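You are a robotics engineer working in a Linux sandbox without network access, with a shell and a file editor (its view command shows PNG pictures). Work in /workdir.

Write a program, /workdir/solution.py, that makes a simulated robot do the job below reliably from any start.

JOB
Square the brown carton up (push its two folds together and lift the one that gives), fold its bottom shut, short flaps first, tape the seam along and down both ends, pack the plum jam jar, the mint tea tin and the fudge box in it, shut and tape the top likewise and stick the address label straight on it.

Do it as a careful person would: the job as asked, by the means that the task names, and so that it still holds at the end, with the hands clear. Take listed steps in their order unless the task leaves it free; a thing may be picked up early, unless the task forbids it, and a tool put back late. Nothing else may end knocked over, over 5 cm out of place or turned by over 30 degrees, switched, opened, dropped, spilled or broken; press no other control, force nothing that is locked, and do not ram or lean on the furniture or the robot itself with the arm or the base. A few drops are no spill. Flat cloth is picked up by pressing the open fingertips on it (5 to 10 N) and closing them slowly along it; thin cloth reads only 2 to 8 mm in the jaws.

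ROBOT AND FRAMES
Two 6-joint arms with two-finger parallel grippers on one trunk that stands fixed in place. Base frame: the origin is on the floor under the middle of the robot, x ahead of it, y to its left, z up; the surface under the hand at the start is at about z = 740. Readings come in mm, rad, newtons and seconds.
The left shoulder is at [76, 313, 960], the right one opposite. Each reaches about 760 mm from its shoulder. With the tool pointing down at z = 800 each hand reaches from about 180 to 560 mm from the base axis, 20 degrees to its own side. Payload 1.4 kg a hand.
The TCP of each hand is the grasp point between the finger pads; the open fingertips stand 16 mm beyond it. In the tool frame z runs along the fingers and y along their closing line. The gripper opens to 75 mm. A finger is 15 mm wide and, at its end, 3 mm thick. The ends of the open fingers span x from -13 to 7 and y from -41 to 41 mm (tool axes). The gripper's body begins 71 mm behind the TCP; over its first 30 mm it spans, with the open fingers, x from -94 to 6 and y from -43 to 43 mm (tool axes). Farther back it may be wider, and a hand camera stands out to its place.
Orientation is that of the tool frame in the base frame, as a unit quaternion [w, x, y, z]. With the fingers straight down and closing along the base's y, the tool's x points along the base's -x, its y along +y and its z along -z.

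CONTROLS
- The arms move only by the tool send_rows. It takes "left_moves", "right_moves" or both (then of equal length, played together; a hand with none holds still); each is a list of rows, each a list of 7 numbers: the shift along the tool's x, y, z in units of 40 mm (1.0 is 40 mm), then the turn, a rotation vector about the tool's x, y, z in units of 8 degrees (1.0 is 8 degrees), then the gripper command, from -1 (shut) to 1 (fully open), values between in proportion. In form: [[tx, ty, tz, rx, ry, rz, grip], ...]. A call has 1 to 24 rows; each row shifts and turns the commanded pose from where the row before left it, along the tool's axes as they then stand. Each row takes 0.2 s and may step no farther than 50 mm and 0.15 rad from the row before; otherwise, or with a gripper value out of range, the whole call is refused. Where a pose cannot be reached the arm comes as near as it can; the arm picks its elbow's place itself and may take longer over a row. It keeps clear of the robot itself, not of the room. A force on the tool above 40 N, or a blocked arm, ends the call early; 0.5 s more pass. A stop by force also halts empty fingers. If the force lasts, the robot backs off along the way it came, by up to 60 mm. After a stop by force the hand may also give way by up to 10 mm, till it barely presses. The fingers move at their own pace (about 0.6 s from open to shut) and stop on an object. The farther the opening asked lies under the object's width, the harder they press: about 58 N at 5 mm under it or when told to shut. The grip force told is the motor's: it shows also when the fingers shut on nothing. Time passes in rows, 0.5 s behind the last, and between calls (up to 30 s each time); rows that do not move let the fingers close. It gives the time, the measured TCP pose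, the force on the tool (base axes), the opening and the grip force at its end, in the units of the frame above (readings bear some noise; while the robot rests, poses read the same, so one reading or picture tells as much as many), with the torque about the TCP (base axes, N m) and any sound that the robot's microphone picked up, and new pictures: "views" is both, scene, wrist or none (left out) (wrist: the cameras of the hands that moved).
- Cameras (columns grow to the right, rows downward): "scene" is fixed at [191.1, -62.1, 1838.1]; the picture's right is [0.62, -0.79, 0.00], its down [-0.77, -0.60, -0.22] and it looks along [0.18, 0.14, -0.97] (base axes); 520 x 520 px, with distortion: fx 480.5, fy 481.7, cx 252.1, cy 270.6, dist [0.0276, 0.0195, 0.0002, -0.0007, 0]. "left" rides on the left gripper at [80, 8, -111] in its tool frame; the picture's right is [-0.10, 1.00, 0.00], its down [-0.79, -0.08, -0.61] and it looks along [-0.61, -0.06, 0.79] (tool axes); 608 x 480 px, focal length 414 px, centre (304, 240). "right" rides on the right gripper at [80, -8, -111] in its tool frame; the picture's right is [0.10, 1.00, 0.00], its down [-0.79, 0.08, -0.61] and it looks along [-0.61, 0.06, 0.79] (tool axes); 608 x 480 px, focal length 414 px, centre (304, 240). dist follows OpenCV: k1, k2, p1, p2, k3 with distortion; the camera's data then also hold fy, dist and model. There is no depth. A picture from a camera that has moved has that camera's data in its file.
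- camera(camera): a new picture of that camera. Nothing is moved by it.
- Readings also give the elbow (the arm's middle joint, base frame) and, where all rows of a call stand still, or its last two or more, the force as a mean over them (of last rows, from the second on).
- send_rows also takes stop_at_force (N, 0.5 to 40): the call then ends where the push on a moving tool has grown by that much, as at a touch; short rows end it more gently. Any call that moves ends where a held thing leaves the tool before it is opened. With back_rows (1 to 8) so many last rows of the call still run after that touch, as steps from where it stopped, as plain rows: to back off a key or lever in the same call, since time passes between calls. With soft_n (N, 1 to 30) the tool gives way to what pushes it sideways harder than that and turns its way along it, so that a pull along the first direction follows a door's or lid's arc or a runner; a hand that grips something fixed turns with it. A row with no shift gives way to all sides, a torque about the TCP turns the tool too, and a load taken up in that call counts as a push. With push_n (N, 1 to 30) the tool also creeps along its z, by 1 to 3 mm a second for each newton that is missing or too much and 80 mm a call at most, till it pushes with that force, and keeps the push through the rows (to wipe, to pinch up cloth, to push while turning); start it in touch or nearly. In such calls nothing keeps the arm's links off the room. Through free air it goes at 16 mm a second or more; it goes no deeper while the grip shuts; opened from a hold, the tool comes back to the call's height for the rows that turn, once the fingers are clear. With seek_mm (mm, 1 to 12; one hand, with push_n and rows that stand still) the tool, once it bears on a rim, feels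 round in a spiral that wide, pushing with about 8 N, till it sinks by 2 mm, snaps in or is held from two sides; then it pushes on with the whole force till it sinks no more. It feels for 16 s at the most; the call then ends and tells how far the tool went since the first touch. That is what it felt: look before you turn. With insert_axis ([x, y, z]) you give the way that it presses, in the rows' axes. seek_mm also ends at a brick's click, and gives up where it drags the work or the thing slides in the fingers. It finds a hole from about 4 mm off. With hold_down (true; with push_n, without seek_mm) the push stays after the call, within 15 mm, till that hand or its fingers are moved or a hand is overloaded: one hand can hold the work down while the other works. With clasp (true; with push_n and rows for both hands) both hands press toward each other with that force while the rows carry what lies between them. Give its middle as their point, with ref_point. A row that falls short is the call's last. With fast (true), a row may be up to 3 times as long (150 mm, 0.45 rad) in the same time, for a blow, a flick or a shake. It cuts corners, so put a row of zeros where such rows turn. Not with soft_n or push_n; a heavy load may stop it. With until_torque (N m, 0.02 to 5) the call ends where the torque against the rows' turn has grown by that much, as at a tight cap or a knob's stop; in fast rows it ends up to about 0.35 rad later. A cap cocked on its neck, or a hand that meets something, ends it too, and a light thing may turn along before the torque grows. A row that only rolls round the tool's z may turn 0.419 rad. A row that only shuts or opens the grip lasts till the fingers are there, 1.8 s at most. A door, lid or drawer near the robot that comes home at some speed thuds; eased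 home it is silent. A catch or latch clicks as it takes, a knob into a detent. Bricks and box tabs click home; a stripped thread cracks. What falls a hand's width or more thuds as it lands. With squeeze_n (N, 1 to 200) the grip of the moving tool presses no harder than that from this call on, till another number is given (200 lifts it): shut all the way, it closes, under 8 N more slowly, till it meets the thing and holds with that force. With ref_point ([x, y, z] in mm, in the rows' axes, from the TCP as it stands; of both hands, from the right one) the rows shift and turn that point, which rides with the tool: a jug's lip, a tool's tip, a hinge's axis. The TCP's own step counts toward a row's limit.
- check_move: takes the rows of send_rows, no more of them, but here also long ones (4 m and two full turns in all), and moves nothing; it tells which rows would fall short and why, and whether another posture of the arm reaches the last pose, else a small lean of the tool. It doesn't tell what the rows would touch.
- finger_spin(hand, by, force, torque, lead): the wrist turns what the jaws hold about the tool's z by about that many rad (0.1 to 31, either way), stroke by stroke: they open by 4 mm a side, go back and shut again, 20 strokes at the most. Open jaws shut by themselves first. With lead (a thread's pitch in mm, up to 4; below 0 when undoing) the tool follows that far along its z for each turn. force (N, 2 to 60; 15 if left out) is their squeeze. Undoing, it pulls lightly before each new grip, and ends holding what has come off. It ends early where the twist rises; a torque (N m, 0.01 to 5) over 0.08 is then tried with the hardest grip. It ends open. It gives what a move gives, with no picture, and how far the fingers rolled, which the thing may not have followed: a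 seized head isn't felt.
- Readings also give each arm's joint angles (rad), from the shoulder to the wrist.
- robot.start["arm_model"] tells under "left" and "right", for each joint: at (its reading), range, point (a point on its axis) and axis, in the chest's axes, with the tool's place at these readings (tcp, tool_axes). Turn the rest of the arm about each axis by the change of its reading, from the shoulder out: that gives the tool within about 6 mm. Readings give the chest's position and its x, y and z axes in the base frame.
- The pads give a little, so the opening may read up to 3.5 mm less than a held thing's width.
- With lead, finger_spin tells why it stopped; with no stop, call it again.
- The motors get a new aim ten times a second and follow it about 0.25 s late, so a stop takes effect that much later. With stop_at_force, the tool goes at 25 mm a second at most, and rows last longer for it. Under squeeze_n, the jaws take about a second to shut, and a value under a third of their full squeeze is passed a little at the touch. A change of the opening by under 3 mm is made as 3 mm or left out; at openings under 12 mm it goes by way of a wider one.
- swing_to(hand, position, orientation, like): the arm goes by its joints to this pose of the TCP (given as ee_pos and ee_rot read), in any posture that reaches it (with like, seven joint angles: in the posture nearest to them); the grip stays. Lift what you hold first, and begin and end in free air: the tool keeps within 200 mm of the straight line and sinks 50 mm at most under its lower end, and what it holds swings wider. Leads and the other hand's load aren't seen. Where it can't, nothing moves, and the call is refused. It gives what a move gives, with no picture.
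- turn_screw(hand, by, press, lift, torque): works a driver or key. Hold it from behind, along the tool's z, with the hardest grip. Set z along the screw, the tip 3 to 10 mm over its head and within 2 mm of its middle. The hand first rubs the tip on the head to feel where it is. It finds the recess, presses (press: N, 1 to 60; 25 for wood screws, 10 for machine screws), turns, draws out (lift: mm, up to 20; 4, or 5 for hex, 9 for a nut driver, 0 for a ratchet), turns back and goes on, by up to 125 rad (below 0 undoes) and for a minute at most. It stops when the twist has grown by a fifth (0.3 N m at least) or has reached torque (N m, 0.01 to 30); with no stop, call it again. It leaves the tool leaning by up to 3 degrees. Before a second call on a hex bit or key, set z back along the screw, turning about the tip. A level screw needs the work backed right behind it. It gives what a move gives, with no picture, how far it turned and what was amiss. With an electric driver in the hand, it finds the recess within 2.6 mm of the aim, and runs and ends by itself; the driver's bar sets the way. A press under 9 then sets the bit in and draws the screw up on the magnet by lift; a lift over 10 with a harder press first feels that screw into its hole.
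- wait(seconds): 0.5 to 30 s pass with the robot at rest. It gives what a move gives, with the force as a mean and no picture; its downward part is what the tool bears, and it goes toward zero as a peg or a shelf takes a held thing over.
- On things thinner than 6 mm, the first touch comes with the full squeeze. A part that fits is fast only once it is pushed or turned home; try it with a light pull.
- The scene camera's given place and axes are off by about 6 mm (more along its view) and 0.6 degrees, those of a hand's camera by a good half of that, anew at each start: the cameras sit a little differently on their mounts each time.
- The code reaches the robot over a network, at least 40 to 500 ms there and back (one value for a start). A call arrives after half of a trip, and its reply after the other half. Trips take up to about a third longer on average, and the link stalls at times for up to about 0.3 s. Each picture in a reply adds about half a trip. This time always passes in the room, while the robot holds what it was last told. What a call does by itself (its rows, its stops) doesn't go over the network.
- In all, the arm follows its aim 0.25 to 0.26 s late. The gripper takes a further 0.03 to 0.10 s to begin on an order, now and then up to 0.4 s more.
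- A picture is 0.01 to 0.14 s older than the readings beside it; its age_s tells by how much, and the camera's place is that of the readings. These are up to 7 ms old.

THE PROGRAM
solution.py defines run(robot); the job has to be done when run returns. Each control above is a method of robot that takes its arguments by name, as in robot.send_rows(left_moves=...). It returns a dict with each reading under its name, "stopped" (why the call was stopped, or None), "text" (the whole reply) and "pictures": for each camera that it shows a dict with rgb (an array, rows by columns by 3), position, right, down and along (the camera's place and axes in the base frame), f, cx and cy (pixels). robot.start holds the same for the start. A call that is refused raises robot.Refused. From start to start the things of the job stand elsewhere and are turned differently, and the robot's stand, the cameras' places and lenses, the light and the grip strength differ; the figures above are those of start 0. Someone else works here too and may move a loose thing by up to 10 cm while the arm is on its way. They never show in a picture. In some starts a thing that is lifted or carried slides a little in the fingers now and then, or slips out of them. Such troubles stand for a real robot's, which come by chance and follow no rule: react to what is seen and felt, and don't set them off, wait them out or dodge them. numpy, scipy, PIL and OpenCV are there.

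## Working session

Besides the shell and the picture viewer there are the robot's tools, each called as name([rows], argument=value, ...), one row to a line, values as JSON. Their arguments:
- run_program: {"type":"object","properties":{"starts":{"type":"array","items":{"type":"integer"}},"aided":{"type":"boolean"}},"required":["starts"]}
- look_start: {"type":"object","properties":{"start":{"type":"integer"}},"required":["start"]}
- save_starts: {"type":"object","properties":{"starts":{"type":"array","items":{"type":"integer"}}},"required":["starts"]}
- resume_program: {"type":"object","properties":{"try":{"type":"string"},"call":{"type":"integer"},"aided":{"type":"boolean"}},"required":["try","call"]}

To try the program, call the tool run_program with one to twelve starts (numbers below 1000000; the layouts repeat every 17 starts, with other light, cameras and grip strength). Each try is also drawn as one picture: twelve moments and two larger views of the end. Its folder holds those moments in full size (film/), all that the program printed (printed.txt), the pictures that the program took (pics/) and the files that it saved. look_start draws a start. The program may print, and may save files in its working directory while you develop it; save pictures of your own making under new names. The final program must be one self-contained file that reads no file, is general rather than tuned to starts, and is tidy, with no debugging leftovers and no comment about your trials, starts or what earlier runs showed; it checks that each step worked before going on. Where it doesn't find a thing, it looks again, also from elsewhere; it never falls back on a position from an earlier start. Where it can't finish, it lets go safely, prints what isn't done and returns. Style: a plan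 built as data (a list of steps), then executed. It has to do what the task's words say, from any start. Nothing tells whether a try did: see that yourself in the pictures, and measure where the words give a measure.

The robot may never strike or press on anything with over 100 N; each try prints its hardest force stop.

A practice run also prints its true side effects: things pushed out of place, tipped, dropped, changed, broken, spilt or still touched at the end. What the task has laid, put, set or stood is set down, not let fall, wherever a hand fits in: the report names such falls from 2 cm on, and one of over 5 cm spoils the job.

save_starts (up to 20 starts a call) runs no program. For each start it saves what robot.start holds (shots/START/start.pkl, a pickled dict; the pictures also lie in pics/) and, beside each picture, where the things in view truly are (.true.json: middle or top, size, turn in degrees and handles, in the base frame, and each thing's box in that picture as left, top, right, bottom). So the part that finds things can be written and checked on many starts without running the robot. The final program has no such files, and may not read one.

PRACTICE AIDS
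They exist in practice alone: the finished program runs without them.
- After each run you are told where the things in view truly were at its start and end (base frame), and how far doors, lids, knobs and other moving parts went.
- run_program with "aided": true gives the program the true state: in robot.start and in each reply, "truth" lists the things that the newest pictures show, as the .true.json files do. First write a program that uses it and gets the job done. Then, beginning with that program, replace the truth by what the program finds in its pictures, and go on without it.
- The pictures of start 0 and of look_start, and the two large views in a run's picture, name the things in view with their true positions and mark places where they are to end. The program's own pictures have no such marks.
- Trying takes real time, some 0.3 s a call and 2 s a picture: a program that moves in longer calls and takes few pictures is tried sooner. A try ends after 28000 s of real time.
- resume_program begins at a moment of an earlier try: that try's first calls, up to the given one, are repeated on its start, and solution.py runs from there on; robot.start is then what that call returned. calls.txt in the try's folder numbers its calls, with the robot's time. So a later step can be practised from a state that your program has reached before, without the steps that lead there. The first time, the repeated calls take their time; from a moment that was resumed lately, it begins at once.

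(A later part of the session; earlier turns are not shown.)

run_program(starts=[283,285,300,302,239,245,247,253,241,243,238,246], aided=true)

```text
start 283: the program ran to its end; ended at 326 s after 146 calls; force stops 0; side effects: pk tray was pushed out of place; picture: runs/110_start283/film.png
truly, at the start (base frame, mm): plum jam jar middle [564.0, -176.0, 778.0], turned 98.0 degrees; brown carton inside top [219.0, -169.0, 818.0], turned -111.0 degrees; mint tea tin middle [550.0, -72.0, 779.0], turned 98.0 degrees; fudge box middle [641.0, -111.0, 764.0], turned 100.0 degrees; address label middle [87.0, -529.0, 815.0], turned -142.0 degrees; brown carton back top flap middle [289.0, -357.0, 751.0], turned to 0.0 degrees (shut 90.0, open 0.0); brown carton back wall middle [207.0, -325.0, 751.0], turned to 178.0 degrees (shut 90.0, open 0.0); brown carton back bottom flap middle [124.0, -292.0, 751.0], turned to 0.0 degrees (shut 90.0, open 0.0); label feeder middle [103.0, -549.0, 777.0], turned -142.0 degrees; carton leaflet middle [398.0, -612.0, 873.0], turned -143.0 degrees; brown carton front top flap middle [344.0, -217.0, 742.0], turned to 0.0 degrees (shut 90.0, open 0.0); brown carton left top flap middle [353.0, -183.0, 748.0], turned to 0.0 degrees (shut 90.0, open 0.0); brown carton left wall middle [274.0, -152.0, 748.0], turned to 2.0 degrees (shut 90.0, open 0.0); brown carton front bottom flap middle [178.0, -153.0, 742.0], turned to 0.0 degrees (shut 90.0, open 0.0); brown carton left bottom flap middle [194.0, -121.0, 748.0], turned to 0.0 degrees (shut 90.0, open 0.0); blue tape gun middle [-90.0, -573.0, 769.0], turned -46.0 degrees
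truly, at the end (base frame, mm): plum jam jar middle [646.0, -298.0, 778.0], turned 126.0 degrees; brown carton inside top [219.0, -169.0, 818.0], turned -111.0 degrees; mint tea tin middle [584.0, -213.0, 779.0], turned 126.0 degrees; fudge box middle [683.0, -203.0, 764.0], turned 128.0 degrees; address label middle [87.0, -529.0, 815.0], turned -142.0 degrees; brown carton back top flap middle [289.0, -357.0, 751.0], turned to 0.0 degrees (shut 90.0, open 0.0); brown carton back wall middle [207.0, -325.0, 751.0], turned to 178.0 degrees (shut 90.0, open 0.0); brown carton front top flap middle [344.0, -217.0, 742.0], turned to 0.0 degrees (shut 90.0, open 0.0); brown carton back bottom flap middle [124.0, -292.0, 751.0], turned to 0.0 degrees (shut 90.0, open 0.0); brown carton left top flap middle [353.0, -183.0, 748.0], turned to 0.0 degrees (shut 90.0, open 0.0); carton leaflet middle [398.0, -612.0, 873.0], turned -143.0 degrees; brown carton left wall middle [274.0, -152.0, 748.0], turned to 2.0 degrees (shut 90.0, open 0.0); brown carton front bottom flap middle [178.0, -153.0, 742.0], turned to 0.0 degrees (shut 90.0, open 0.0); label feeder middle [103.0, -549.0, 777.0], turned -142.0 degrees; brown carton left bottom flap middle [194.0, -121.0, 748.0], turned to 0.0 degrees (shut 90.0, open 0.0)
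truly, parts that move: brown carton back top flap turns from 90 (shut) to 0 (open) degrees: 0 at the start, 0 to 0 on the way, 0 at the end; brown carton back wall turns from 90 (shut) to 0 (open) degrees: 178 at the start, 178 to 178 on the way, 178 at the end; brown carton back bottom flap turns from 90 (shut) to 0 (open) degrees: 0 at the start, 0 to 0 on the way, 0 at the end; brown carton front top flap turns from 90 (shut) to 0 (open) degrees: 0 at the start, 0 to 0 on the way, 0 at the end; brown carton left top flap turns from 90 (shut) to 0 (open) degrees: 0 at the start, 0 to 0 on the way, 0 at the end; brown carton left wall turns from 90 (shut) to 0 (open) degrees: 2 at the start, 2 to 2 on the way, 2 at the end; brown carton front bottom flap turns from 90 (shut) to 0 (open) degrees: 0 at the start, 0 to 0 on the way, 0 at the end; brown carton left bottom flap turns from 90 (shut) to 0 (open) degrees: 0 at the start, 0 to 0 on the way, 0 at the end

start 285: the program ran to its end; ended at 2078 s after 816 calls; force stops 0; side effects: none; picture: runs/110_start285/film.png
truly, at the start (base frame, mm): plum jam jar middle [533.0, -53.0, 778.0], turned -49.0 degrees; brown carton inside top [212.0, -157.0, 818.0], turned -131.0 degrees; mint tea tin middle [602.0, -132.0, 779.0], turned -49.0 degrees; fudge box middle [505.0, -150.0, 764.0], turned -47.0 degrees; address label middle [59.0, -560.0, 815.0], turned -135.0 degrees; carton leaflet middle [424.0, -622.0, 873.0], turned -130.0 degrees; brown carton back top flap middle [213.0, -358.0, 751.0], turned to 0.0 degrees (shut 90.0, open 0.0); label feeder middle [77.0, -579.0, 777.0], turned -135.0 degrees; brown carton back wall middle [147.0, -299.0, 751.0], turned to 178.0 degrees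 (shut 90.0, open 0.0); brown carton front top flap middle [312.0, -245.0, 742.0], turned to 0.0 degrees (shut 90.0, open 0.0); brown carton left top flap middle [333.0, -216.0, 748.0], turned to 0.0 degrees (shut 90.0, open 0.0); brown carton left wall middle [269.0, -160.0, 748.0], turned to 2.0 degrees (shut 90.0, open 0.0); brown carton front bottom flap middle [179.0, -128.0, 742.0], turned to 0.0 degrees (shut 90.0, open 0.0)
truly, at the end (base frame, mm): brown carton middle [385.0, -178.0, 792.0], turned -61.0 degrees; address label middle [312.0, -231.0, 845.0], turned -62.0 degrees; brown carton back top flap middle [285.0, -235.0, 843.0], turned to 90.2 degrees (shut 90.0, open 0.0); brown carton right top flap middle [354.0, -280.0, 839.0], turned to 89.9 degrees (shut 90.0, open 0.0); brown carton back wall middle [252.0, -254.0, 792.0], turned to 90.7 degrees (shut 90.0, open 0.0); brown carton left top flap middle [283.0, -151.0, 839.0], turned to 90.0 degrees (shut 90.0, open 0.0); brown carton front top flap middle [352.0, -196.0, 843.0], turned to 90.3 degrees (shut 90.0, open 0.0); brown carton left wall middle [264.0, -118.0, 792.0], turned to 89.3 degrees (shut 90.0, open 0.0); brown carton right wall middle [373.0, -314.0, 792.0], turned to 89.3 degrees (shut 90.0, open 0.0); label feeder middle [77.0, -579.0, 777.0], turned -135.0 degrees; gift tray middle [552.0, -138.0, 746.0], turned -52.0 degrees; carton leaflet middle [424.0, -622.0, 873.0], turned -130.0 degrees
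truly, parts that move: brown carton back top flap turns from 90 (shut) to 0 (open) degrees: 0 at the start, -6 to 90.3 on the way, 90.2 at the end; brown carton back wall turns from 90 (shut) to 0 (open) degrees: 178 at the start, 45 to 178 on the way, 90.7 at the end; brown carton front top flap turns from 90 (shut) to 0 (open) degrees: 0 at the start, -0.9 to 90.3 on the way, 90.3 at the end; brown carton left top flap turns from 90 (shut) to 0 (open) degrees: 0 at the start, 0 to 162.7 on the way, 90 at the end; brown carton left wall turns from 90 (shut) to 0 (open) degrees: 2 at the start, 2 to 135 on the way, 89.3 at the end; brown carton front bottom flap turns from 90 (shut) to 0 (open) degrees: 0 at the start, 0 to 90.3 on the way, 90 at the end; brown carton left bottom flap turns from 90 (shut) to 0 (open) degrees: 0 at the start, 0 to 111.8 on the way, 89.7 at the end; brown carton back bottom flap turns from 90 (shut) to 0 (open) degrees: 0 at the start, -12.4 to 90.3 on the way, 90 at the end

start 300: the program ran to its end; ended at 296 s after 147 calls; force stops 0; side effects: pk tray was pushed out of place; picture: runs/110_start300/film.png
truly, at the start (base frame, mm): plum jam jar middle [564.0, -176.0, 778.0], turned 98.0 degrees; brown carton inside top [219.0, -169.0, 818.0], turned -111.0 degrees; mint tea tin middle [550.0, -72.0, 779.0], turned 98.0 degrees; fudge box middle [641.0, -110.0, 764.0], turned 100.0 degrees; address label middle [87.0, -529.0, 815.0], turned -142.0 degrees; brown carton back wall middle [207.0, -324.0, 751.0], turned to 178.0 degrees (shut 90.0, open 0.0); brown carton back top flap middle [290.0, -357.0, 751.0], turned to 0.0 degrees (shut 90.0, open 0.0); brown carton front top flap middle [344.0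, -217.0, 742.0], turned to 0.0 degrees (shut 90.0, open 0.0); brown carton back bottom flap middle [124.0, -292.0, 751.0], turned to 0.0 degrees (shut 90.0, open 0.0); brown carton left wall middle [274.0, -152.0, 748.0], turned to 2.0 degrees (shut 90.0, open 0.0); brown carton left top flap middle [353.0, -183.0, 748.0], turned to 0.0 degrees (shut 90.0, open 0.0); brown carton front bottom flap middle [178.0, -153.0, 742.0], turned to 0.0 degrees (shut 90.0, open 0.0); brown carton left bottom flap middle [194.0, -121.0, 748.0], turned to 0.0 degrees (shut 90.0, open 0.0); label feeder middle [103.0, -549.0, 777.0], turned -142.0 degrees; carton leaflet middle [398.0, -612.0, 873.0], turned -143.0 degrees; gift tray middle [597.0, -116.0, 746.0], turned 98.0 degrees
truly, at the end (base frame, mm): plum jam jar middle [631.0, -297.0, 778.0], turned 122.0 degrees; brown carton inside top [219.0, -169.0, 818.0], turned -111.0 degrees; mint tea tin middle [575.0, -208.0, 779.0], turned 122.0 degrees; fudge box middle [673.0, -206.0, 764.0], turned 124.0 degrees; address label middle [87.0, -529.0, 815.0], turned -142.0 degrees; brown carton back top flap middle [290.0, -357.0, 751.0], turned to 0.0 degrees (shut 90.0, open 0.0); brown carton back wall middle [207.0, -324.0, 751.0], turned to 178.0 degrees (shut 90.0, open 0.0); brown carton front top flap middle [344.0, -217.0, 742.0], turned to 0.0 degrees (shut 90.0, open 0.0); brown carton back bottom flap middle [124.0, -292.0, 751.0], turned to 0.0 degrees (shut 90.0, open 0.0); brown carton left top flap middle [353.0, -183.0, 748.0], turned to 0.0 degrees (shut 90.0, open 0.0); carton leaflet middle [398.0, -612.0, 873.0], turned -143.0 degrees; brown carton left wall middle [274.0, -152.0, 748.0], turned to 2.0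 degrees (shut 90.0, open 0.0); brown carton front bottom flap middle [178.0, -153.0, 742.0], turned to 0.0 degrees (shut 90.0, open 0.0); label feeder middle [103.0, -549.0, 777.0], turned -142.0 degrees; brown carton left bottom flap middle [194.0, -121.0, 748.0], turned to 0.0 degrees (shut 90.0, open 0.0)
truly, parts that move: brown carton back wall turns from 90 (shut) to 0 (open) degrees: 178 at the start, 178 to 178 on the way, 178 at the end; brown carton back top flap turns from 90 (shut) to 0 (open) degrees: 0 at the start, 0 to 0 on the way, 0 at the end; brown carton front top flap turns from 90 (shut) to 0 (open) degrees: 0 at the start, 0 to 0 on the way, 0 at the end; brown carton back bottom flap turns from 90 (shut) to 0 (open) degrees: 0 at the start, 0 to 0 on the way, 0 at the end; brown carton left wall turns from 90 (shut) to 0 (open) degrees: 2 at the start, 2 to 2 on the way, 2 at the end; brown carton left top flap turns from 90 (shut) to 0 (open) degrees: 0 at the start, 0 to 0 on the way, 0 at the end; brown carton front bottom flap turns from 90 (shut) to 0 (open) degrees: 0 at the start, 0 to 0 on the way, 0 at the end; brown carton left bottom flap turns from 90 (shut) to 0 (open) degrees: 0 at the start, 0 to 0 on the way, 0 at the end

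start 302: the program ran to its end; ended at 2020 s after 917 calls; force stops 0; side effects: none; picture: runs/110_start302/film.png
truly, at the start (base frame, mm): plum jam jar middle [533.0, -53.0, 778.0], turned -49.0 degrees; brown carton inside top [212.0, -157.0, 818.0], turned -131.0 degrees; mint tea tin middle [602.0, -132.0, 779.0], turned -49.0 degrees; fudge box middle [505.0, -150.0, 764.0], turned -47.0 degrees; address label middle [59.0, -560.0, 815.0], turned -135.0 degrees; brown carton back top flap middle [213.0, -358.0, 751.0], turned to 0.0 degrees (shut 90.0, open 0.0); brown carton front top flap middle [312.0, -245.0, 742.0], turned to 0.0 degrees (shut 90.0, open 0.0); brown carton left top flap middle [333.0, -216.0, 748.0], turned to 0.0 degrees (shut 90.0, open 0.0); brown carton back wall middle [147.0, -299.0, 751.0], turned to 178.0 degrees (shut 90.0, open 0.0); brown carton left wall middle [269.0, -160.0, 748.0], turned to 2.0 degrees (shut 90.0, open 0.0); brown carton front bottom flap middle [179.0, -128.0, 742.0], turned to 0.0 degrees (shut 90.0, open 0.0); brown carton left bottom flap middle [205.0, -104.0, 748.0], turned to 0.0 degrees (shut 90.0, open 0.0); carton leaflet middle [424.0, -622.0, 873.0], turned -130.0 degrees; label feeder middle [77.0, -579.0, 777.0], turned -135.0 degrees; gift tray middle [539.0, -120.0, 746.0], turned -49.0 degrees
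truly, at the end (base frame, mm): brown carton middle [353.0, -162.0, 792.0], turned -49.0 degrees; address label middle [288.0, -226.0, 845.0], turned -49.0 degrees; brown carton back top flap middle [268.0, -241.0, 843.0], turned to 90.3 degrees (shut 90.0, open 0.0); brown carton left top flap middle [249.0, -158.0, 839.0], turned to 90.0 degrees (shut 90.0, open 0.0); brown carton back wall middle [240.0, -266.0, 792.0], turned to 91.7 degrees (shut 90.0, open 0.0); brown carton right top flap middle [344.0, -270.0, 839.0], turned to 89.9 degrees (shut 90.0, open 0.0); brown carton front top flap middle [324.0, -187.0, 843.0], turned to 90.3 degrees (shut 90.0, open 0.0); brown carton left wall middle [223.0, -130.0, 792.0], turned to 88.3 degrees (shut 90.0, open 0.0); brown carton right wall middle [369.0, -298.0, 792.0], turned to 88.3 degrees (shut 90.0, open 0.0); label feeder middle [77.0, -579.0, 777.0], turned -135.0 degrees; gift tray middle [544.0, -144.0, 746.0], turned -52.0 degrees; carton leaflet middle [424.0, -622.0, 873.0], turned -130.0 degrees
truly, parts that move: brown carton back top flap turns from 90 (shut) to 0 (open) degrees: 0 at the start, -3.1 to 90.3 on the way, 90.3 at the end; brown carton front top flap turns from 90 (shut) to 0 (open) degrees: 0 at the start, -6.2 to 90.3 on the way, 90.3 at the end; brown carton left top flap turns from 90 (shut) to 0 (open) degrees: 0 at the start, 0 to 160.3 on the way, 90 at the end; brown carton back wall turns from 90 (shut) to 0 (open) degrees: 178 at the start, 45 to 178 on the way, 91.7 at the end; brown carton left wall turns from 90 (shut) to 0 (open) degrees: 2 at the start, 2 to 135 on the way, 88.3 at the end; brown carton front bottom flap turns from 90 (shut) to 0 (open) degrees: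 0 at the start, 0 to 90.3 on the way, 90 at the end; brown carton left bottom flap turns from 90 (shut) to 0 (open) degrees: 0 at the start, 0 to 110.4 on the way, 89.7 at the end; brown carton back bottom flap turns from 90 (shut) to 0 (open) degrees: 0 at the start, -12.2 to 90.3 on the way, 90 at the end

start 239: the program ran to its end; ended at 1606 s after 734 calls; force stops 0; side effects: none; picture: runs/110_start239/film.png
truly, at the start (base frame, mm): brown carton middle [375.0, 33.0, 742.0], turned -79.0 degrees; plum jam jar middle [619.0, 331.0, 778.0], turned -176.0 degrees; brown carton inside top [331.0, 24.0, 818.0], turned -79.0 degrees; mint tea tin middle [515.0, 325.0, 779.0], turned -176.0 degrees; fudge box middle [559.0, 413.0, 764.0], turned -174.0 degrees; address label middle [470.0, -307.0, 815.0], turned -81.0 degrees; brown carton back bottom flap middle [317.0, -131.0, 751.0], turned to 0.0 degrees (shut 90.0, open 0.0); brown carton front bottom flap middle [287.0, 16.0, 742.0], turned to 0.0 degrees (shut 90.0, open 0.0); brown carton left bottom flap middle [284.0, 51.0, 748.0], turned to 0.0 degrees (shut 90.0, open 0.0); brown carton back wall middle [404.0, -114.0, 751.0], turned to 178.0 degrees (shut 90.0, open 0.0); brown carton left wall middle [368.0, 67.0, 748.0], turned to 2.0 degrees (shut 90.0, open 0.0); brown carton back top flap middle [491.0, -97.0, 751.0], turned to 0.0 degrees (shut 90.0, open 0.0); brown carton front top flap middle [462.0, 50.0, 742.0], turned to 0.0 degrees (shut 90.0, open 0.0); brown carton left top flap middle [451.0, 84.0, 748.0], turned to 0.0 degrees (shut 90.0, open 0.0); label feeder middle [495.0, -303.0, 777.0], turned -81.0 degrees
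truly, at the end (base frame, mm): brown carton middle [464.0, 166.0, 792.0], turned -13.0 degrees; address label middle [447.0, 68.0, 845.0], turned -103.0 degrees; brown carton left top flap middle [378.0, 108.0, 839.0], turned to 90.0 degrees (shut 90.0, open 0.0); brown carton back top flap middle [444.0, 52.0, 843.0], turned to 90.3 degrees (shut 90.0, open 0.0); brown carton front top flap middle [455.0, 129.0, 843.0], turned to 90.3 degrees (shut 90.0, open 0.0); brown carton left wall middle [340.0, 115.0, 792.0], turned to 87.5 degrees (shut 90.0, open 0.0); brown carton back wall middle [435.0, 15.0, 792.0], turned to 92.5 degrees (shut 90.0, open 0.0); brown carton right top flap middle [521.0, 72.0, 839.0], turned to 90.0 degrees (shut 90.0, open 0.0); brown carton right wall middle [559.0, 65.0, 792.0], turned to 87.5 degrees (shut 90.0, open 0.0); label feeder middle [495.0, -303.0, 777.0], turned -81.0 degrees; gift tray middle [562.0, 368.0, 746.0], turned -176.0 degrees
truly, parts that move: brown carton back bottom flap turns from 90 (shut) to 0 (open) degrees: 0 at the start, -11.1 to 90.3 on the way, 90 at the end; brown carton front bottom flap turns from 90 (shut) to 0 (open) degrees: 0 at the start, 0 to 90.3 on the way, 90 at the end; brown carton left bottom flap turns from 90 (shut) to 0 (open) degrees: 0 at the start, 0 to 102.4 on the way, 89.8 at the end; brown carton back wall turns from 90 (shut) to 0 (open) degrees: 178 at the start, 45 to 178 on the way, 92.5 at the end; brown carton left wall turns from 90 (shut) to 0 (open) degrees: 2 at the start, 2 to 135 on the way, 87.5 at the end; brown carton back top flap turns from 90 (shut) to 0 (open) degrees: 0 at the start, -1.4 to 90.3 on the way, 90.3 at the end; brown carton front top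 flap turns from 90 (shut) to 0 (open) degrees: 0 at the start, -3.1 to 90.3 on the way, 90.3 at the end; brown carton left top flap turns from 90 (shut) to 0 (open) degrees: 0 at the start, 0 to 163.8 on the way, 90 at the end

start 245: the program ran to its end; ended at 1636 s after 740 calls; force stops 0; side effects: none; picture: runs/110_start245/film.png
truly, at the start (base frame, mm): brown carton middle [521.0, 78.0, 742.0], turned -70.0 degrees; plum jam jar middle [443.0, 323.0, 778.0], turned 57.0 degrees; brown carton inside top [480.0, 63.0, 818.0], turned -70.0 degrees; mint tea tin middle [499.0, 412.0, 779.0], turned 57.0 degrees; fudge box middle [544.0, 324.0, 764.0], turned 59.0 degrees; address label middle [559.0, -257.0, 815.0], turned -98.0 degrees; brown carton front bottom flap middle [438.0, 47.0, 742.0], turned to 0.0 degrees (shut 90.0, open 0.0); brown carton left bottom flap middle [430.0, 82.0, 748.0], turned to 0.0 degrees (shut 90.0, open 0.0); brown carton back bottom flap middle [490.0, -93.0, 751.0], turned to 0.0 degrees (shut 90.0, open 0.0); brown carton right bottom flap middle [506.0, -125.0, 744.0], turned to -0.0 degrees (shut 90.0, open 0.0); brown carton left wall middle [509.0, 111.0, 748.0], turned to 2.0 degrees (shut 90.0, open 0.0); brown carton back wall middle [574.0, -62.0, 751.0], turned to 178.0 degrees (shut 90.0, open 0.0); brown carton left top flap middle [589.0, 141.0, 748.0], turned to 0.0 degrees (shut 90.0, open 0.0); brown carton front top flap middle [605.0, 109.0, 742.0], turned to 0.0 degrees (shut 90.0, open 0.0); label feeder middle [585.0, -260.0, 777.0], turned -98.0 degrees; gift tray middle [506.0, 348.0, 746.0], turned 57.0 degrees
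truly, at the end (base frame, mm): brown carton middle [486.0, 116.0, 792.0], turned -14.0 degrees; address label middle [464.0, 12.0, 845.0], turned -104.0 degrees; brown carton left top flap middle [396.0, 59.0, 839.0], turned to 90.0 degrees (shut 90.0, open 0.0); brown carton back top flap middle [459.0, 4.0, 843.0], turned to 90.3 degrees (shut 90.0, open 0.0); brown carton front top flap middle [477.0, 79.0, 843.0], turned to 90.3 degrees (shut 90.0, open 0.0); brown carton left wall middle [359.0, 68.0, 792.0], turned to 89.7 degrees (shut 90.0, open 0.0); brown carton back wall middle [450.0, -33.0, 792.0], turned to 90.3 degrees (shut 90.0, open 0.0); brown carton right top flap middle [540.0, 24.0, 839.0], turned to 90.0 degrees (shut 90.0, open 0.0); brown carton back bottom flap middle [459.0, 4.0, 742.0], turned to 90.0 degrees (shut 90.0, open 0.0); brown carton right wall middle [577.0, 15.0, 792.0], turned to 89.7 degrees (shut 90.0, open 0.0); gift tray middle [506.0, 348.0, 746.0], turned 57.0 degrees; label feeder middle [585.0, -260.0, 777.0], turned -98.0 degrees
truly, parts that move: brown carton front bottom flap turns from 90 (shut) to 0 (open) degrees: 0 at the start, 0 to 90.3 on the way, 90 at the end; brown carton left bottom flap turns from 90 (shut) to 0 (open) degrees: 0 at the start, 0 to 113.3 on the way, 89.7 at the end; brown carton back bottom flap turns from 90 (shut) to 0 (open) degrees: 0 at the start, -9.6 to 90.3 on the way, 90 at the end; brown carton right bottom flap turns from 90 (shut) to 0 (open) degrees: -0 at the start, -0.7 to 165.6 on the way, 89.7 at the end; brown carton left wall turns from 90 (shut) to 0 (open) degrees: 2 at the start, 2 to 135 on the way, 89.7 at the end; brown carton back wall turns from 90 (shut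) to 0 (open) degrees: 178 at the start, 45 to 178 on the way, 90.3 at the end; brown carton left top flap turns from 90 (shut) to 0 (open) degrees: 0 at the start, 0 to 160.2 on the way, 90 at the end; brown carton front top flap turns from 90 (shut) to 0 (open) degrees: 0 at the start, -0.3 to 90.3 on the way, 90.3 at the end

start 247: the program ran to its end; ended at 802 s after 222 calls; force stops 0; side effects: none; picture: runs/110_start247/film.png
truly, at the start (base frame, mm): brown carton middle [355.0, 100.0, 742.0], turned -90.0 degrees; plum jam jar middle [471.0, 364.0, 778.0], turned 102.0 degrees; brown carton inside top [310.0, 100.0, 818.0], turned -90.0 degrees; mint tea tin middle [450.0, 467.0, 779.0], turned 102.0 degrees; fudge box middle [543.0, 435.0, 764.0], turned 104.0 degrees; address label middle [424.0, -255.0, 815.0], turned -90.0 degrees; brown carton back bottom flap middle [266.0, -50.0, 751.0], turned to 0.0 degrees (shut 90.0, open 0.0); brown carton back wall middle [355.0, -50.0, 751.0], turned to 178.0 degrees (shut 90.0, open 0.0); brown carton front bottom flap middle [266.0, 100.0, 742.0], turned to 0.0 degrees (shut 90.0, open 0.0); brown carton left bottom flap middle [270.0, 135.0, 748.0], turned to 0.0 degrees (shut 90.0, open 0.0); brown carton back top flap middle [444.0, -50.0, 751.0], turned to 0.0 degrees (shut 90.0, open 0.0); brown carton left wall middle [355.0, 135.0, 748.0], turned to 2.0 degrees (shut 90.0, open 0.0); brown carton front top flap middle [444.0, 100.0, 742.0], turned to 0.0 degrees (shut 90.0, open 0.0); brown carton left top flap middle [440.0, 135.0, 748.0], turned to 0.0 degrees (shut 90.0, open 0.0); label feeder middle [450.0, -255.0, 777.0], turned -90.0 degrees; gift tray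 middle [499.0, 426.0, 746.0], turned 102.0 degrees
truly, at the end (base frame, mm): plum jam jar middle [471.0, 364.0, 778.0], turned 102.0 degrees; brown carton inside top [310.0, 100.0, 818.0], turned -90.0 degrees; mint tea tin middle [450.0, 467.0, 779.0], turned 102.0 degrees; fudge box middle [543.0, 435.0, 764.0], turned 104.0 degrees; address label middle [424.0, -255.0, 815.0], turned -90.0 degrees; blue tape gun middle [390.0, -410.0, 769.0], turned 0.0 degrees; label feeder middle [450.0, -255.0, 777.0], turned -90.0 degrees; brown carton left bottom flap middle [270.0, 135.0, 748.0], turned to 0.0 degrees (shut 90.0, open 0.0); brown carton left wall middle [355.0, 135.0, 748.0], turned to 2.0 degrees (shut 90.0, open 0.0); gift tray middle [499.0, 426.0, 746.0], turned 102.0 degrees; brown carton front bottom flap middle [266.0, 100.0, 742.0], turned to 0.0 degrees (shut 90.0, open 0.0); brown carton left top flap middle [440.0, 135.0, 748.0], turned to 0.0 degrees (shut 90.0, open 0.0); brown carton right wall middle [355.0, -85.0, 744.0], turned to 2.0 degrees (shut 90.0, open 0.0); brown carton back bottom flap middle [266.0, -50.0, 751.0], turned to 0.0 degrees (shut 90.0, open 0.0)
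truly, parts that move: brown carton back bottom flap turns from 90 (shut) to 0 (open) degrees: 0 at the start, 0 to 0 on the way, 0 at the end; brown carton back wall turns from 90 (shut) to 0 (open) degrees: 178 at the start, 178 to 178 on the way, 178 at the end; brown carton front bottom flap turns from 90 (shut) to 0 (open) degrees: 0 at the start, 0 to 0 on the way, 0 at the end; brown carton left bottom flap turns from 90 (shut) to 0 (open) degrees: 0 at the start, 0 to 0 on the way, 0 at the end; brown carton back top flap turns from 90 (shut) to 0 (open) degrees: 0 at the start, 0 to 0 on the way, 0 at the end; brown carton left wall turns from 90 (shut) to 0 (open) degrees: 2 at the start, 2 to 2 on the way, 2 at the end; brown carton front top flap turns from 90 (shut) to 0 (open) degrees: 0 at the start, 0 to 0 on the way, 0 at the end; brown carton left top flap turns from 90 (shut) to 0 (open) degrees: 0 at the start, 0 to 0 on the way, 0 at the end

start 253: the program ran to its end; ended at 1754 s after 752 calls; force stops 0; side effects: none; picture: runs/110_start253/film.png
truly, at the start (base frame, mm): brown carton middle [354.0, 110.0, 742.0], turned -110.0 degrees; plum jam jar middle [383.0, 449.0, 778.0], turned -59.0 degrees; brown carton inside top [312.0, 126.0, 818.0], turned -110.0 degrees; mint tea tin middle [438.0, 359.0, 779.0], turned -59.0 degrees; fudge box middle [339.0, 357.0, 764.0], turned -57.0 degrees; address label middle [405.0, -262.0, 815.0], turned -97.0 degrees; brown carton back wall middle [303.0, -31.0, 751.0], turned to 178.0 degrees (shut 90.0, open 0.0); brown carton back bottom flap middle [219.0, 0.0, 751.0], turned to 0.0 degrees (shut 90.0, open 0.0); gift tray middle [377.0, 381.0, 746.0], turned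 -59.0 degrees; brown carton back top flap middle [386.0, -61.0, 751.0], turned to 0.0 degrees (shut 90.0, open 0.0); brown carton front bottom flap middle [270.0, 141.0, 742.0], turned to 0.0 degrees (shut 90.0, open 0.0); brown carton left wall middle [366.0, 143.0, 748.0], turned to 2.0 degrees (shut 90.0, open 0.0); brown carton left bottom flap middle [286.0, 172.0, 748.0], turned to 0.0 degrees (shut 90.0, open 0.0); brown carton front top flap middle [437.0, 80.0, 742.0], turned to 0.0 degrees (shut 90.0, open 0.0); brown carton left top flap middle [446.0, 114.0, 748.0], turned to 0.0 degrees (shut 90.0, open 0.0); label feeder middle [431.0, -265.0, 777.0], turned -97.0 degrees
truly, at the end (base frame, mm): brown carton middle [458.0, 167.0, 792.0], turned -13.0 degrees; address label middle [437.0, 66.0, 845.0], turned -103.0 degrees; brown carton left top flap middle [370.0, 109.0, 839.0], turned to 90.0 degrees (shut 90.0, open 0.0); brown carton back top flap middle [435.0, 54.0, 843.0], turned to 90.3 degrees (shut 90.0, open 0.0); brown carton front top flap middle [449.0, 130.0, 843.0], turned to 90.3 degrees (shut 90.0, open 0.0); brown carton left wall middle [333.0, 116.0, 792.0], turned to 88.8 degrees (shut 90.0, open 0.0); brown carton back wall middle [426.0, 17.0, 792.0], turned to 91.2 degrees (shut 90.0, open 0.0); brown carton right top flap middle [514.0, 75.0, 839.0], turned to 89.9 degrees (shut 90.0, open 0.0); label feeder middle [431.0, -266.0, 777.0], turned -97.0 degrees; gift tray middle [377.0, 381.0, 746.0], turned -59.0 degrees; brown carton right wall middle [551.0, 67.0, 792.0], turned to 88.8 degrees (shut 90.0, open 0.0); carton leaflet middle [704.0, 15.0, 873.0], turned -99.0 degrees; blue tape gun middle [321.0, -419.0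, 769.0], turned -9.0 degrees
truly, parts that move: brown carton back wall turns from 90 (shut) to 0 (open) degrees: 178 at the start, 45 to 178 on the way, 91.2 at the end; brown carton back bottom flap turns from 90 (shut) to 0 (open) degrees: 0 at the start, -10.9 to 90.3 on the way, 90 at the end; brown carton back top flap turns from 90 (shut) to 0 (open) degrees: 0 at the start, -3.4 to 90.3 on the way, 90.3 at the end; brown carton front bottom flap turns from 90 (shut) to 0 (open) degrees: 0 at the start, 0 to 90.3 on the way, 90 at the end; brown carton left wall turns from 90 (shut) to 0 (open) degrees: 2 at the start, 2 to 135 on the way, 88.8 at the end; brown carton left bottom flap turns from 90 (shut) to 0 (open) degrees: 0 at the start, 0 to 105.9 on the way, 89.7 at the end; brown carton front top flap turns from 90 (shut) to 0 (open) degrees: 0 at the start, -2.4 to 90.3 on the way, 90.3 at the end; brown carton left top flap turns from 90 (shut) to 0 (open) degrees: 0 at the start, -0.3 to 164.9 on the way, 90 at the end

start 241: the program ran to its end; ended at 720 s after 207 calls; force stops 0; side effects: none; picture: runs/110_start241/film.png
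truly, at the start (base frame, mm): brown carton middle [466.0, 23.0, 742.0], turned -114.0 degrees; plum jam jar middle [590.0, 258.0, 778.0], turned 178.0 degrees; brown carton inside top [426.0, 41.0, 818.0], turned -114.0 degrees; mint tea tin middle [485.0, 262.0, 779.0], turned 178.0 degrees; fudge box middle [538.0, 345.0, 764.0], turned -180.0 degrees; address label middle [534.0, -308.0, 815.0], turned -95.0 degrees; brown carton back bottom flap middle [324.0, -78.0, 751.0], turned to 0.0 degrees (shut 90.0, open 0.0); brown carton back wall middle [405.0, -114.0, 751.0], turned to 178.0 degrees (shut 90.0, open 0.0); brown carton front bottom flap middle [385.0, 59.0, 742.0], turned to 0.0 degrees (shut 90.0, open 0.0); brown carton left bottom flap middle [403.0, 90.0, 748.0], turned to 0.0 degrees (shut 90.0, open 0.0); brown carton back top flap middle [486.0, -150.0, 751.0], turned to 0.0 degrees (shut 90.0, open 0.0); brown carton left wall middle [481.0, 55.0, 748.0], turned to 2.0 degrees (shut 90.0, open 0.0); brown carton front top flap middle [547.0, -14.0, 742.0], turned to 0.0 degrees (shut 90.0, open 0.0); brown carton left top flap middle [558.0, 20.0, 748.0], turned to 0.0 degrees (shut 90.0, open 0.0); gift tray middle [536.0, 300.0, 746.0], turned 178.0 degrees; label feeder middle [560.0, -310.0, 777.0], turned -95.0 degrees
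truly, at the end (base frame, mm): plum jam jar middle [590.0, 258.0, 778.0], turned 178.0 degrees; brown carton inside top [426.0, 41.0, 818.0], turned -114.0 degrees; mint tea tin middle [485.0, 262.0, 779.0], turned 178.0 degrees; fudge box middle [538.0, 345.0, 764.0], turned -180.0 degrees; address label middle [534.0, -308.0, 815.0], turned -95.0 degrees; blue tape gun middle [445.0, -507.0, 769.0], turned -13.0 degrees; label feeder middle [560.0, -310.0, 777.0], turned -95.0 degrees; brown carton back wall middle [405.0, -114.0, 751.0], turned to 178.0 degrees (shut 90.0, open 0.0); gift tray middle [536.0, 300.0, 746.0], turned 178.0 degrees; brown carton back bottom flap middle [324.0, -78.0, 751.0], turned to 0.0 degrees (shut 90.0, open 0.0); brown carton back top flap middle [486.0, -150.0, 751.0], turned to 0.0 degrees (shut 90.0, open 0.0); brown carton left bottom flap middle [403.0, 90.0, 748.0], turned to 0.0 degrees (shut 90.0, open 0.0)
truly, parts that move: brown carton back bottom flap turns from 90 (shut) to 0 (open) degrees: 0 at the start, 0 to 0 on the way, 0 at the end; brown carton back wall turns from 90 (shut) to 0 (open) degrees: 178 at the start, 178 to 178 on the way, 178 at the end; brown carton front bottom flap turns from 90 (shut) to 0 (open) degrees: 0 at the start, 0 to 0 on the way, 0 at the end; brown carton left bottom flap turns from 90 (shut) to 0 (open) degrees: 0 at the start, 0 to 0 on the way, 0 at the end; brown carton back top flap turns from 90 (shut) to 0 (open) degrees: 0 at the start, 0 to 0 on the way, 0 at the end; brown carton left wall turns from 90 (shut) to 0 (open) degrees: 2 at the start, 2 to 2 on the way, 2 at the end; brown carton front top flap turns from 90 (shut) to 0 (open) degrees: 0 at the start, 0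 to 0 on the way, 0 at the end; brown carton left top flap turns from 90 (shut) to 0 (open) degrees: 0 at the start, 0 to 0 on the way, 0 at the end

start 243: the program ran to its end; ended at 1655 s after 754 calls; force stops 0; side effects: none; picture: runs/110_start243/film.png
truly, at the start (base frame, mm): brown carton middle [455.0, 100.0, 742.0], turned -90.0 degrees; plum jam jar middle [629.0, 470.0, 778.0], turned -42.0 degrees; brown carton inside top [410.0, 100.0, 818.0], turned -90.0 degrees; mint tea tin middle [707.0, 399.0, 779.0], turned -42.0 degrees; fudge box middle [613.0, 370.0, 764.0], turned -40.0 degrees; address label middle [524.0, -255.0, 815.0], turned -90.0 degrees; blue tape gun middle [490.0, -410.0, 769.0], turned 0.0 degrees; brown carton left bottom flap middle [370.0, 135.0, 748.0], turned to 0.0 degrees (shut 90.0, open 0.0); brown carton left wall middle [455.0, 135.0, 748.0], turned to 2.0 degrees (shut 90.0, open 0.0); brown carton front bottom flap middle [366.0, 100.0, 742.0], turned to 0.0 degrees (shut 90.0, open 0.0); label feeder middle [550.0, -255.0, 777.0], turned -90.0 degrees; brown carton left top flap middle [540.0, 135.0, 748.0], turned to 0.0 degrees (shut 90.0, open 0.0); brown carton right bottom flap middle [370.0, -85.0, 744.0], turned to -0.0 degrees (shut 90.0, open 0.0); brown carton front top flap middle [544.0, 100.0, 742.0], turned to 0.0 degrees (shut 90.0, open 0.0); brown carton right wall middle [455.0, -85.0, 744.0], turned to 2.0 degrees (shut 90.0, open 0.0); brown carton back bottom flap middle [366.0, -50.0, 751.0], turned to 0.0 degrees (shut 90.0, open 0.0)
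truly, at the end (base frame, mm): brown carton middle [492.0, 123.0, 792.0], turned -17.0 degrees; address label middle [462.0, 22.0, 845.0], turned -107.0 degrees; brown carton left top flap middle [399.0, 71.0, 839.0], turned to 90.0 degrees (shut 90.0, open 0.0); brown carton back top flap middle [458.0, 13.0, 843.0], turned to 90.3 degrees (shut 90.0, open 0.0); brown carton left wall middle [363.0, 82.0, 792.0], turned to 90.5 degrees (shut 90.0, open 0.0); brown carton front top flap middle [482.0, 87.0, 843.0], turned to 90.3 degrees (shut 90.0, open 0.0); brown carton back wall middle [447.0, -23.0, 792.0], turned to 89.5 degrees (shut 90.0, open 0.0); brown carton right top flap middle [541.0, 29.0, 839.0], turned to 89.9 degrees (shut 90.0, open 0.0); brown carton left bottom flap middle [399.0, 71.0, 745.0], turned to 89.7 degrees (shut 90.0, open 0.0); brown carton right wall middle [577.0, 18.0, 792.0], turned to 90.5 degrees (shut 90.0, open 0.0); label feeder middle [550.0, -255.0, 777.0], turned -90.0 degrees; blue tape gun middle [486.0, -410.0, 769.0], turned 0.0 degrees
truly, parts that move: brown carton left bottom flap turns from 90 (shut) to 0 (open) degrees: 0 at the start, 0 to 109.3 on the way, 89.7 at the end; brown carton left wall turns from 90 (shut) to 0 (open) degrees: 2 at the start, 2 to 135 on the way, 90.5 at the end; brown carton front bottom flap turns from 90 (shut) to 0 (open) degrees: 0 at the start, 0 to 90.3 on the way, 90 at the end; brown carton left top flap turns from 90 (shut) to 0 (open) degrees: 0 at the start, 0 to 161.2 on the way, 90 at the end; brown carton right bottom flap turns from 90 (shut) to 0 (open) degrees: -0 at the start, -0 to 165.8 on the way, 89.7 at the end; brown carton front top flap turns from 90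 (shut) to 0 (open) degrees: 0 at the start, -1 to 90.3 on the way, 90.3 at the end; brown carton right wall turns from 90 (shut) to 0 (open) degrees: 2 at the start, 2 to 135 on the way, 90.5 at the end; brown carton back bottom flap turns from 90 (shut) to 0 (open) degrees: 0 at the start, -9.8 to 90.3 on the way, 90 at the end

start 238: the program ran to its end; ended at 1750 s after 742 calls; force stops 0; side effects: none; picture: runs/110_start238/film.png
truly, at the start (base frame, mm): brown carton middle [376.0, 7.0, 742.0], turned -97.0 degrees; plum jam jar middle [562.0, 210.0, 778.0], turned 177.0 degrees; brown carton inside top [332.0, 12.0, 818.0], turned -97.0 degrees; mint tea tin middle [457.0, 216.0, 779.0], turned 177.0 degrees; fudge box middle [512.0, 298.0, 764.0], turned 179.0 degrees; address label middle [516.0, -343.0, 815.0], turned -106.0 degrees; blue tape gun middle [422.0, -552.0, 769.0], turned -15.0 degrees; label feeder middle [541.0, -350.0, 777.0], turned -106.0 degrees; brown carton right wall middle [352.0, -177.0, 744.0], turned to 2.0 degrees (shut 90.0, open 0.0); brown carton right bottom flap middle [268.0, -166.0, 744.0], turned to -0.0 degrees (shut 90.0, open 0.0); brown carton right top flap middle [437.0, -188.0, 744.0], turned to -0.0 degrees (shut 90.0, open 0.0); brown carton back wall middle [357.0, -142.0, 751.0], turned to 178.0 degrees (shut 90.0, open 0.0); brown carton back bottom flap middle [269.0, -131.0, 751.0], turned to 0.0 degrees (shut 90.0, open 0.0); brown carton back top flap middle [445.0, -153.0, 751.0], turned to 0.0 degrees (shut 90.0, open 0.0); gift tray middle [509.0, 253.0, 746.0], turned 177.0 degrees
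truly, at the end (base frame, mm): brown carton middle [503.0, 89.0, 792.0], turned -21.0 degrees; address label middle [470.0, -10.0, 845.0], turned -110.0 degrees; brown carton left top flap middle [408.0, 44.0, 839.0], turned to 90.0 degrees (shut 90.0, open 0.0); brown carton back top flap middle [465.0, -20.0, 843.0], turned to 90.3 degrees (shut 90.0, open 0.0); brown carton front top flap middle [489.0, 53.0, 843.0], turned to 90.3 degrees (shut 90.0, open 0.0); brown carton left wall middle [372.0, 56.0, 792.0], turned to 88.6 degrees (shut 90.0, open 0.0); brown carton back wall middle [451.0, -56.0, 792.0], turned to 91.4 degrees (shut 90.0, open 0.0); brown carton right top flap middle [546.0, -10.0, 839.0], turned to 90.0 degrees (shut 90.0, open 0.0); brown carton back bottom flap middle [465.0, -20.0, 742.0], turned to 90.0 degrees (shut 90.0, open 0.0); gift tray middle [509.0, 253.0, 746.0], turned 177.0 degrees; brown carton right wall middle [582.0, -23.0, 792.0], turned to 88.6 degrees (shut 90.0, open 0.0); label feeder middle [541.0, -350.0, 777.0], turned -106.0 degrees
truly, parts that move: brown carton right wall turns from 90 (shut) to 0 (open) degrees: 2 at the start, 2 to 135 on the way, 88.6 at the end; brown carton right bottom flap turns from 90 (shut) to 0 (open) degrees: -0 at the start, -0 to 164.2 on the way, 89.7 at the end; brown carton right top flap turns from 90 (shut) to 0 (open) degrees: -0 at the start, -0 to 109 on the way, 90 at the end; brown carton back wall turns from 90 (shut) to 0 (open) degrees: 178 at the start, 45 to 178 on the way, 91.4 at the end; brown carton back bottom flap turns from 90 (shut) to 0 (open) degrees: 0 at the start, -11.6 to 90.3 on the way, 90 at the end; brown carton back top flap turns from 90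 (shut) to 0 (open) degrees: 0 at the start, -2 to 90.3 on the way, 90.3 at the end; brown carton left wall turns from 90 (shut) to 0 (open) degrees: 2 at the start, 2 to 135 on the way, 88.6 at the end; brown carton left bottom flap turns from 90 (shut) to 0 (open) degrees: 0 at the start, 0 to 104.1 on the way, 89.7 at the end

start 246: the program ran to its end; ended at 1778 s after 743 calls; force stops 0; side effects: none; picture: runs/110_start246/film.png
truly, at the start (base frame, mm): brown carton middle [382.0, 91.0, 742.0], turned -75.0 degrees; plum jam jar middle [616.0, 450.0, 778.0], turned -108.0 degrees; brown carton inside top [339.0, 79.0, 818.0], turned -75.0 degrees; mint tea tin middle [583.0, 350.0, 779.0], turned -108.0 degrees; fudge box middle [518.0, 424.0, 764.0], turned -106.0 degrees; address label middle [537.0, -268.0, 815.0], turned -85.0 degrees; brown carton front bottom flap middle [296.0, 67.0, 742.0], turned to 0.0 degrees (shut 90.0, open 0.0); brown carton back bottom flap middle [336.0, -77.0, 751.0], turned to 0.0 degrees (shut 90.0, open 0.0); brown carton left bottom flap middle [290.0, 102.0, 748.0], turned to 0.0 degrees (shut 90.0, open 0.0); brown carton back wall middle [421.0, -54.0, 751.0], turned to 178.0 degrees (shut 90.0, open 0.0); brown carton left wall middle [372.0, 125.0, 748.0], turned to 2.0 degrees (shut 90.0, open 0.0); brown carton left top flap middle [454.0, 147.0, 748.0], turned to 0.0 degrees (shut 90.0, open 0.0); brown carton front top flap middle [467.0, 114.0, 742.0], turned to 0.0 degrees (shut 90.0, open 0.0); brown carton back top flap middle [507.0, -30.0, 751.0], turned to 0.0 degrees (shut 90.0, open 0.0); gift tray middle [561.0, 410.0, 746.0], turned -108.0 degrees; label feeder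 middle [563.0, -266.0, 777.0], turned -85.0 degrees
truly, at the end (base frame, mm): brown carton middle [480.0, 125.0, 792.0], turned -17.0 degrees; address label middle [451.0, 26.0, 845.0], turned -107.0 degrees; brown carton left top flap middle [389.0, 72.0, 839.0], turned to 89.9 degrees (shut 90.0, open 0.0); brown carton back top flap middle [449.0, 13.0, 843.0], turned to 90.2 degrees (shut 90.0, open 0.0); brown carton front top flap middle [469.0, 88.0, 843.0], turned to 90.3 degrees (shut 90.0, open 0.0); brown carton left wall middle [352.0, 82.0, 792.0], turned to 89.2 degrees (shut 90.0, open 0.0); brown carton back wall middle [438.0, -23.0, 792.0], turned to 90.8 degrees (shut 90.0, open 0.0); brown carton right top flap middle [530.0, 29.0, 839.0], turned to 89.9 degrees (shut 90.0, open 0.0); brown carton right wall middle [567.0, 19.0, 792.0], turned to 89.2 degrees (shut 90.0, open 0.0); label feeder middle [563.0, -266.0, 777.0], turned -85.0 degrees; blue tape gun middle [434.0, -432.0, 769.0], turned -6.0 degrees; gift tray middle [561.0, 410.0, 746.0], turned -108.0 degrees
truly, parts that move: brown carton front bottom flap turns from 90 (shut) to 0 (open) degrees: 0 at the start, 0 to 90.3 on the way, 90 at the end; brown carton back bottom flap turns from 90 (shut) to 0 (open) degrees: 0 at the start, -11.6 to 90.3 on the way, 90 at the end; brown carton left bottom flap turns from 90 (shut) to 0 (open) degrees: 0 at the start, 0 to 104.5 on the way, 89.8 at the end; brown carton back wall turns from 90 (shut) to 0 (open) degrees: 178 at the start, 45 to 178 on the way, 90.8 at the end; brown carton left wall turns from 90 (shut) to 0 (open) degrees: 2 at the start, 2 to 135 on the way, 89.2 at the end; brown carton left top flap turns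 from 90 (shut) to 0 (open) degrees: 0 at the start, 0 to 162.4 on the way, 89.9 at the end; brown carton front top flap turns from 90 (shut) to 0 (open) degrees: 0 at the start, -2.5 to 90.3 on the way, 90.3 at the end; brown carton back top flap turns from 90 (shut) to 0 (open) degrees: 0 at the start, -10.7 to 90.3 on the way, 90.2 at the end
```

```bash
cd /workdir; tools/t 110 | grep -v "heard: snap" | cut -c1-120; for s in 283 247 241; do echo "#### $s"; head -24 runs/110_start$s/out.txt | cut -c1-140; done
```

```text
## 238 (L0) DONE
14: NOTE 336 heard: rip, snap
23: STOP 532 4 (left hand): the held thing left the tool; the commanded pose is now the measured
## 239 (L1) DONE
14: NOTE 328 heard: rip, rip, snap
21: NOTE 490 left hand out of reach, approached as far as the arm can: row 1 (row 1: the arm can'
23: STOP 523 3 (left hand): the held thing left the tool; the commanded pose is now the measured
## 241 (L3) LEFT OFF find the things the feeder is not to be found
1: the feeder is not to be found
## 243 (L5) DONE
23: STOP 541 4 (left hand): the held thing left the tool; the commanded pose is now the measured
## 245 (L7) DONE
23: STOP 531 4 (left hand): the held thing left the tool; the commanded pose is now the measured
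## 246 (L8) DONE
23: STOP 532 4 (left hand): the held thing left the tool; the commanded pose is now the measured
## 247 (L9) LEFT OFF find the things the gun is not to be found
1: NOTE 62 left hand out of reach, approached as far as the arm can: row 3 (row 3: the arm would
1: NOTE 63 left hand out of reach, approached as far as the arm can: row 1 (row 1: the arm would
1: NOTE 64 left hand out of reach, approached as far as the arm can: row 1 (row 1: the arm would
1: the gun is not to be found
1: NOTE 88 left hand out of reach, approached as far as the arm can: row 14 (row 14: the arm wou
1: NOTE 89 left hand out of reach, approached as far as the arm can: row 1 (row 1: the arm would
1: it found no way there; nothing moved
1: NOTE 104 left hand out of reach, approached as far as the arm can: row 14 (row 14: the arm wo
1: NOTE 105 left hand out of reach, approached as far as the arm can: row 1 (row 1: the arm woul
1: NOTE 106 left hand out of reach, approached as far as the arm can: row 1 (row 1: the arm woul
1: the gun is not to be found
1: NOTE 131 left hand out of reach, approached as far as the arm can: row 1 (row 1: the arm woul
1: NOTE 132 left hand out of reach, approached as far as the arm can: row 1 (row 1: the arm woul
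1: NOTE 133 left hand out of reach, approached as far as the arm can: row 1 (row 1: the arm woul
1: the gun is not to be found
1: NOTE 156 left hand out of reach, approached as far as the arm can: row 8 (row 8: the arm woul
1: NOTE 157 left hand out of reach, approached as far as the arm can: row 1 (row 1: the arm woul
1: NOTE 158 left hand out of reach, approached as far as the arm can: row 1 (row 1: the arm woul
1: the gun is not to be found
1: NOTE 181 left hand out of reach, approached as far as the arm can: row 6 (row 6: the arm woul
1: NOTE 182 left hand out of reach, approached as far as the arm can: row 1 (row 1: the arm woul
1: NOTE 183 left hand out of reach, approached as far as the arm can: row 1 (row 1: the arm woul
1: the gun is not to be found
1: NOTE 207 left hand out of reach, approached as far as the arm can: row 5 (row 5: the arm woul
1: NOTE 208 left hand out of reach, approached as far as the arm can: row 1 (row 1: the arm woul
1: NOTE 209 left hand out of reach, approached as far as the arm can: row 1 (row 1: the arm woul
1: the gun is not to be found
## 253 (L15) DONE
21: NOTE 508 left hand out of reach, approached as far as the arm can: row 1 (row 1: the arm can'
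## 283 (L11) LEFT OFF make room for the work no room or reach for the hands
2: the rim slipped out of the fingers
2: no room or reach for the hands
2: no room for the tray
## 285 (L13) DONE
14: NOTE 366 right hand out of reach, approached as far as the arm can: row 13 (row 13: the arm c
## 300 (L11) LEFT OFF make room for the work no room or reach for the hands
2: the rim slipped out of the fingers
2: no room or reach for the hands
2: no room for the tray
## 302 (L13) DONE
20: STOP 485 6 (right hand): the held thing left the tool; the commanded pose is now the measure
20: NOTE 485 heard: thud
20: the plum jam jar slipped out of the fingers
20: the plum jam jar is not to be found
23: STOP 688 4 (left hand): the held thing left the tool; the commanded pose is now the measured
#### 283
-- 0 look round
== mark 1 call 52 t 92.8 real 143
-- 1 find the things
     52 locate tray True [ 590.8 -115.4  -82.4] err [-6.2  1.6 -0.4]
     52 locate gun True [-169.7 -522.8  -45.2] err [-2.7 -5.8  0.8]
     61 [ 236 -253 746] y-90 sh2 [0 0 0 0]
== mark 2 call 61 t 143.2 real 375
-- 2 make room for the work
     felt 11.3
  STOP 78 stopped in row 4 (right hand): the held thing left the tool; the commanded pose is now the measured one
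trouble as I make room for the work: the rim slipped out of the fingers
     85 locate tray True [ 650.5 -227.8  -54. ] err [ 4.5  2.2 -0. ]
-- 2 make room for the work
trouble as I make room for the work: no room or reach for the hands
     95 locate tray True [ 650.  -227.2  -54. ] err [ 4.   2.8 -0. ]
-- 2 make room for the work
trouble as I make room for the work: no room or reach for the hands
-- 2 make room for the work
trouble as I make room for the work: no room or reach for the hands
-- 2 make room for the work
trouble as I make room for the work: no room or reach for the hands
-- 2 make room for the work
trouble as I make room for the work: no room or reach for the hands
-- 2 make room for the work
#### 247
-- 0 look round
== mark 1 call 49 t 79.5 real 112
-- 1 find the things
     49 locate feeder True [ 367.4 -260.1    3.2] err [ 0.4 -5.1  3.2]
     49 locate gun False None err 
     53 locate gun False None err 
     56 locate gun False None err 
     58 locate gun False None err 
     60 locate gun False None err 
  NOTE 62 left hand out of reach, approached as far as the arm can: row 3 (row 3: the arm would meet the robot's body; short by 4.0 mm and 0
  NOTE 63 left hand out of reach, approached as far as the arm can: row 1 (row 1: the arm would meet the robot's body; short by 9.0 mm and 0
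  NOTE 64 left hand out of reach, approached as far as the arm can: row 1 (row 1: the arm would meet the robot's body; short by 7.0 mm and 0
     70 locate gun False None err 
     73 locate gun False None err 
     75 locate gun False None err 
trouble as I find the things: the gun is not to be found
-- 1 find the things
     75 locate feeder True [ 367.4 -260.1    3.2] err [ 0.4 -5.1  3.2]
     75 locate gun False None err 
     79 locate gun False None err 
     82 locate gun False None err 
     84 locate gun False None err 
     86 locate gun False None err 
  NOTE 88 left hand out of reach, approached as far as the arm can: row 14 (row 14: the arm would meet the robot's body; short by 7.0 mm and
#### 241
-- 0 look round
== mark 1 call 49 t 77.0 real 110
-- 1 find the things
     49 locate feeder False None err 
     49 locate gun False None err 
     53 locate feeder False None err 
     56 locate feeder False None err 
     58 locate feeder False None err 
     60 locate feeder False None err 
     63 locate feeder False None err 
     66 locate feeder False None err 
     68 locate feeder False None err 
     70 locate feeder False None err 
trouble as I find the things: the feeder is not to be found
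-- 1 find the things
     70 locate feeder False None err 
     70 locate gun False None err 
     74 locate feeder False None err 
     77 locate feeder False None err 
     79 locate feeder False None err 
     81 locate feeder False None err 
     84 locate feeder False None err 
     87 locate feeder False None err 
     89 locate feeder False None err 
```

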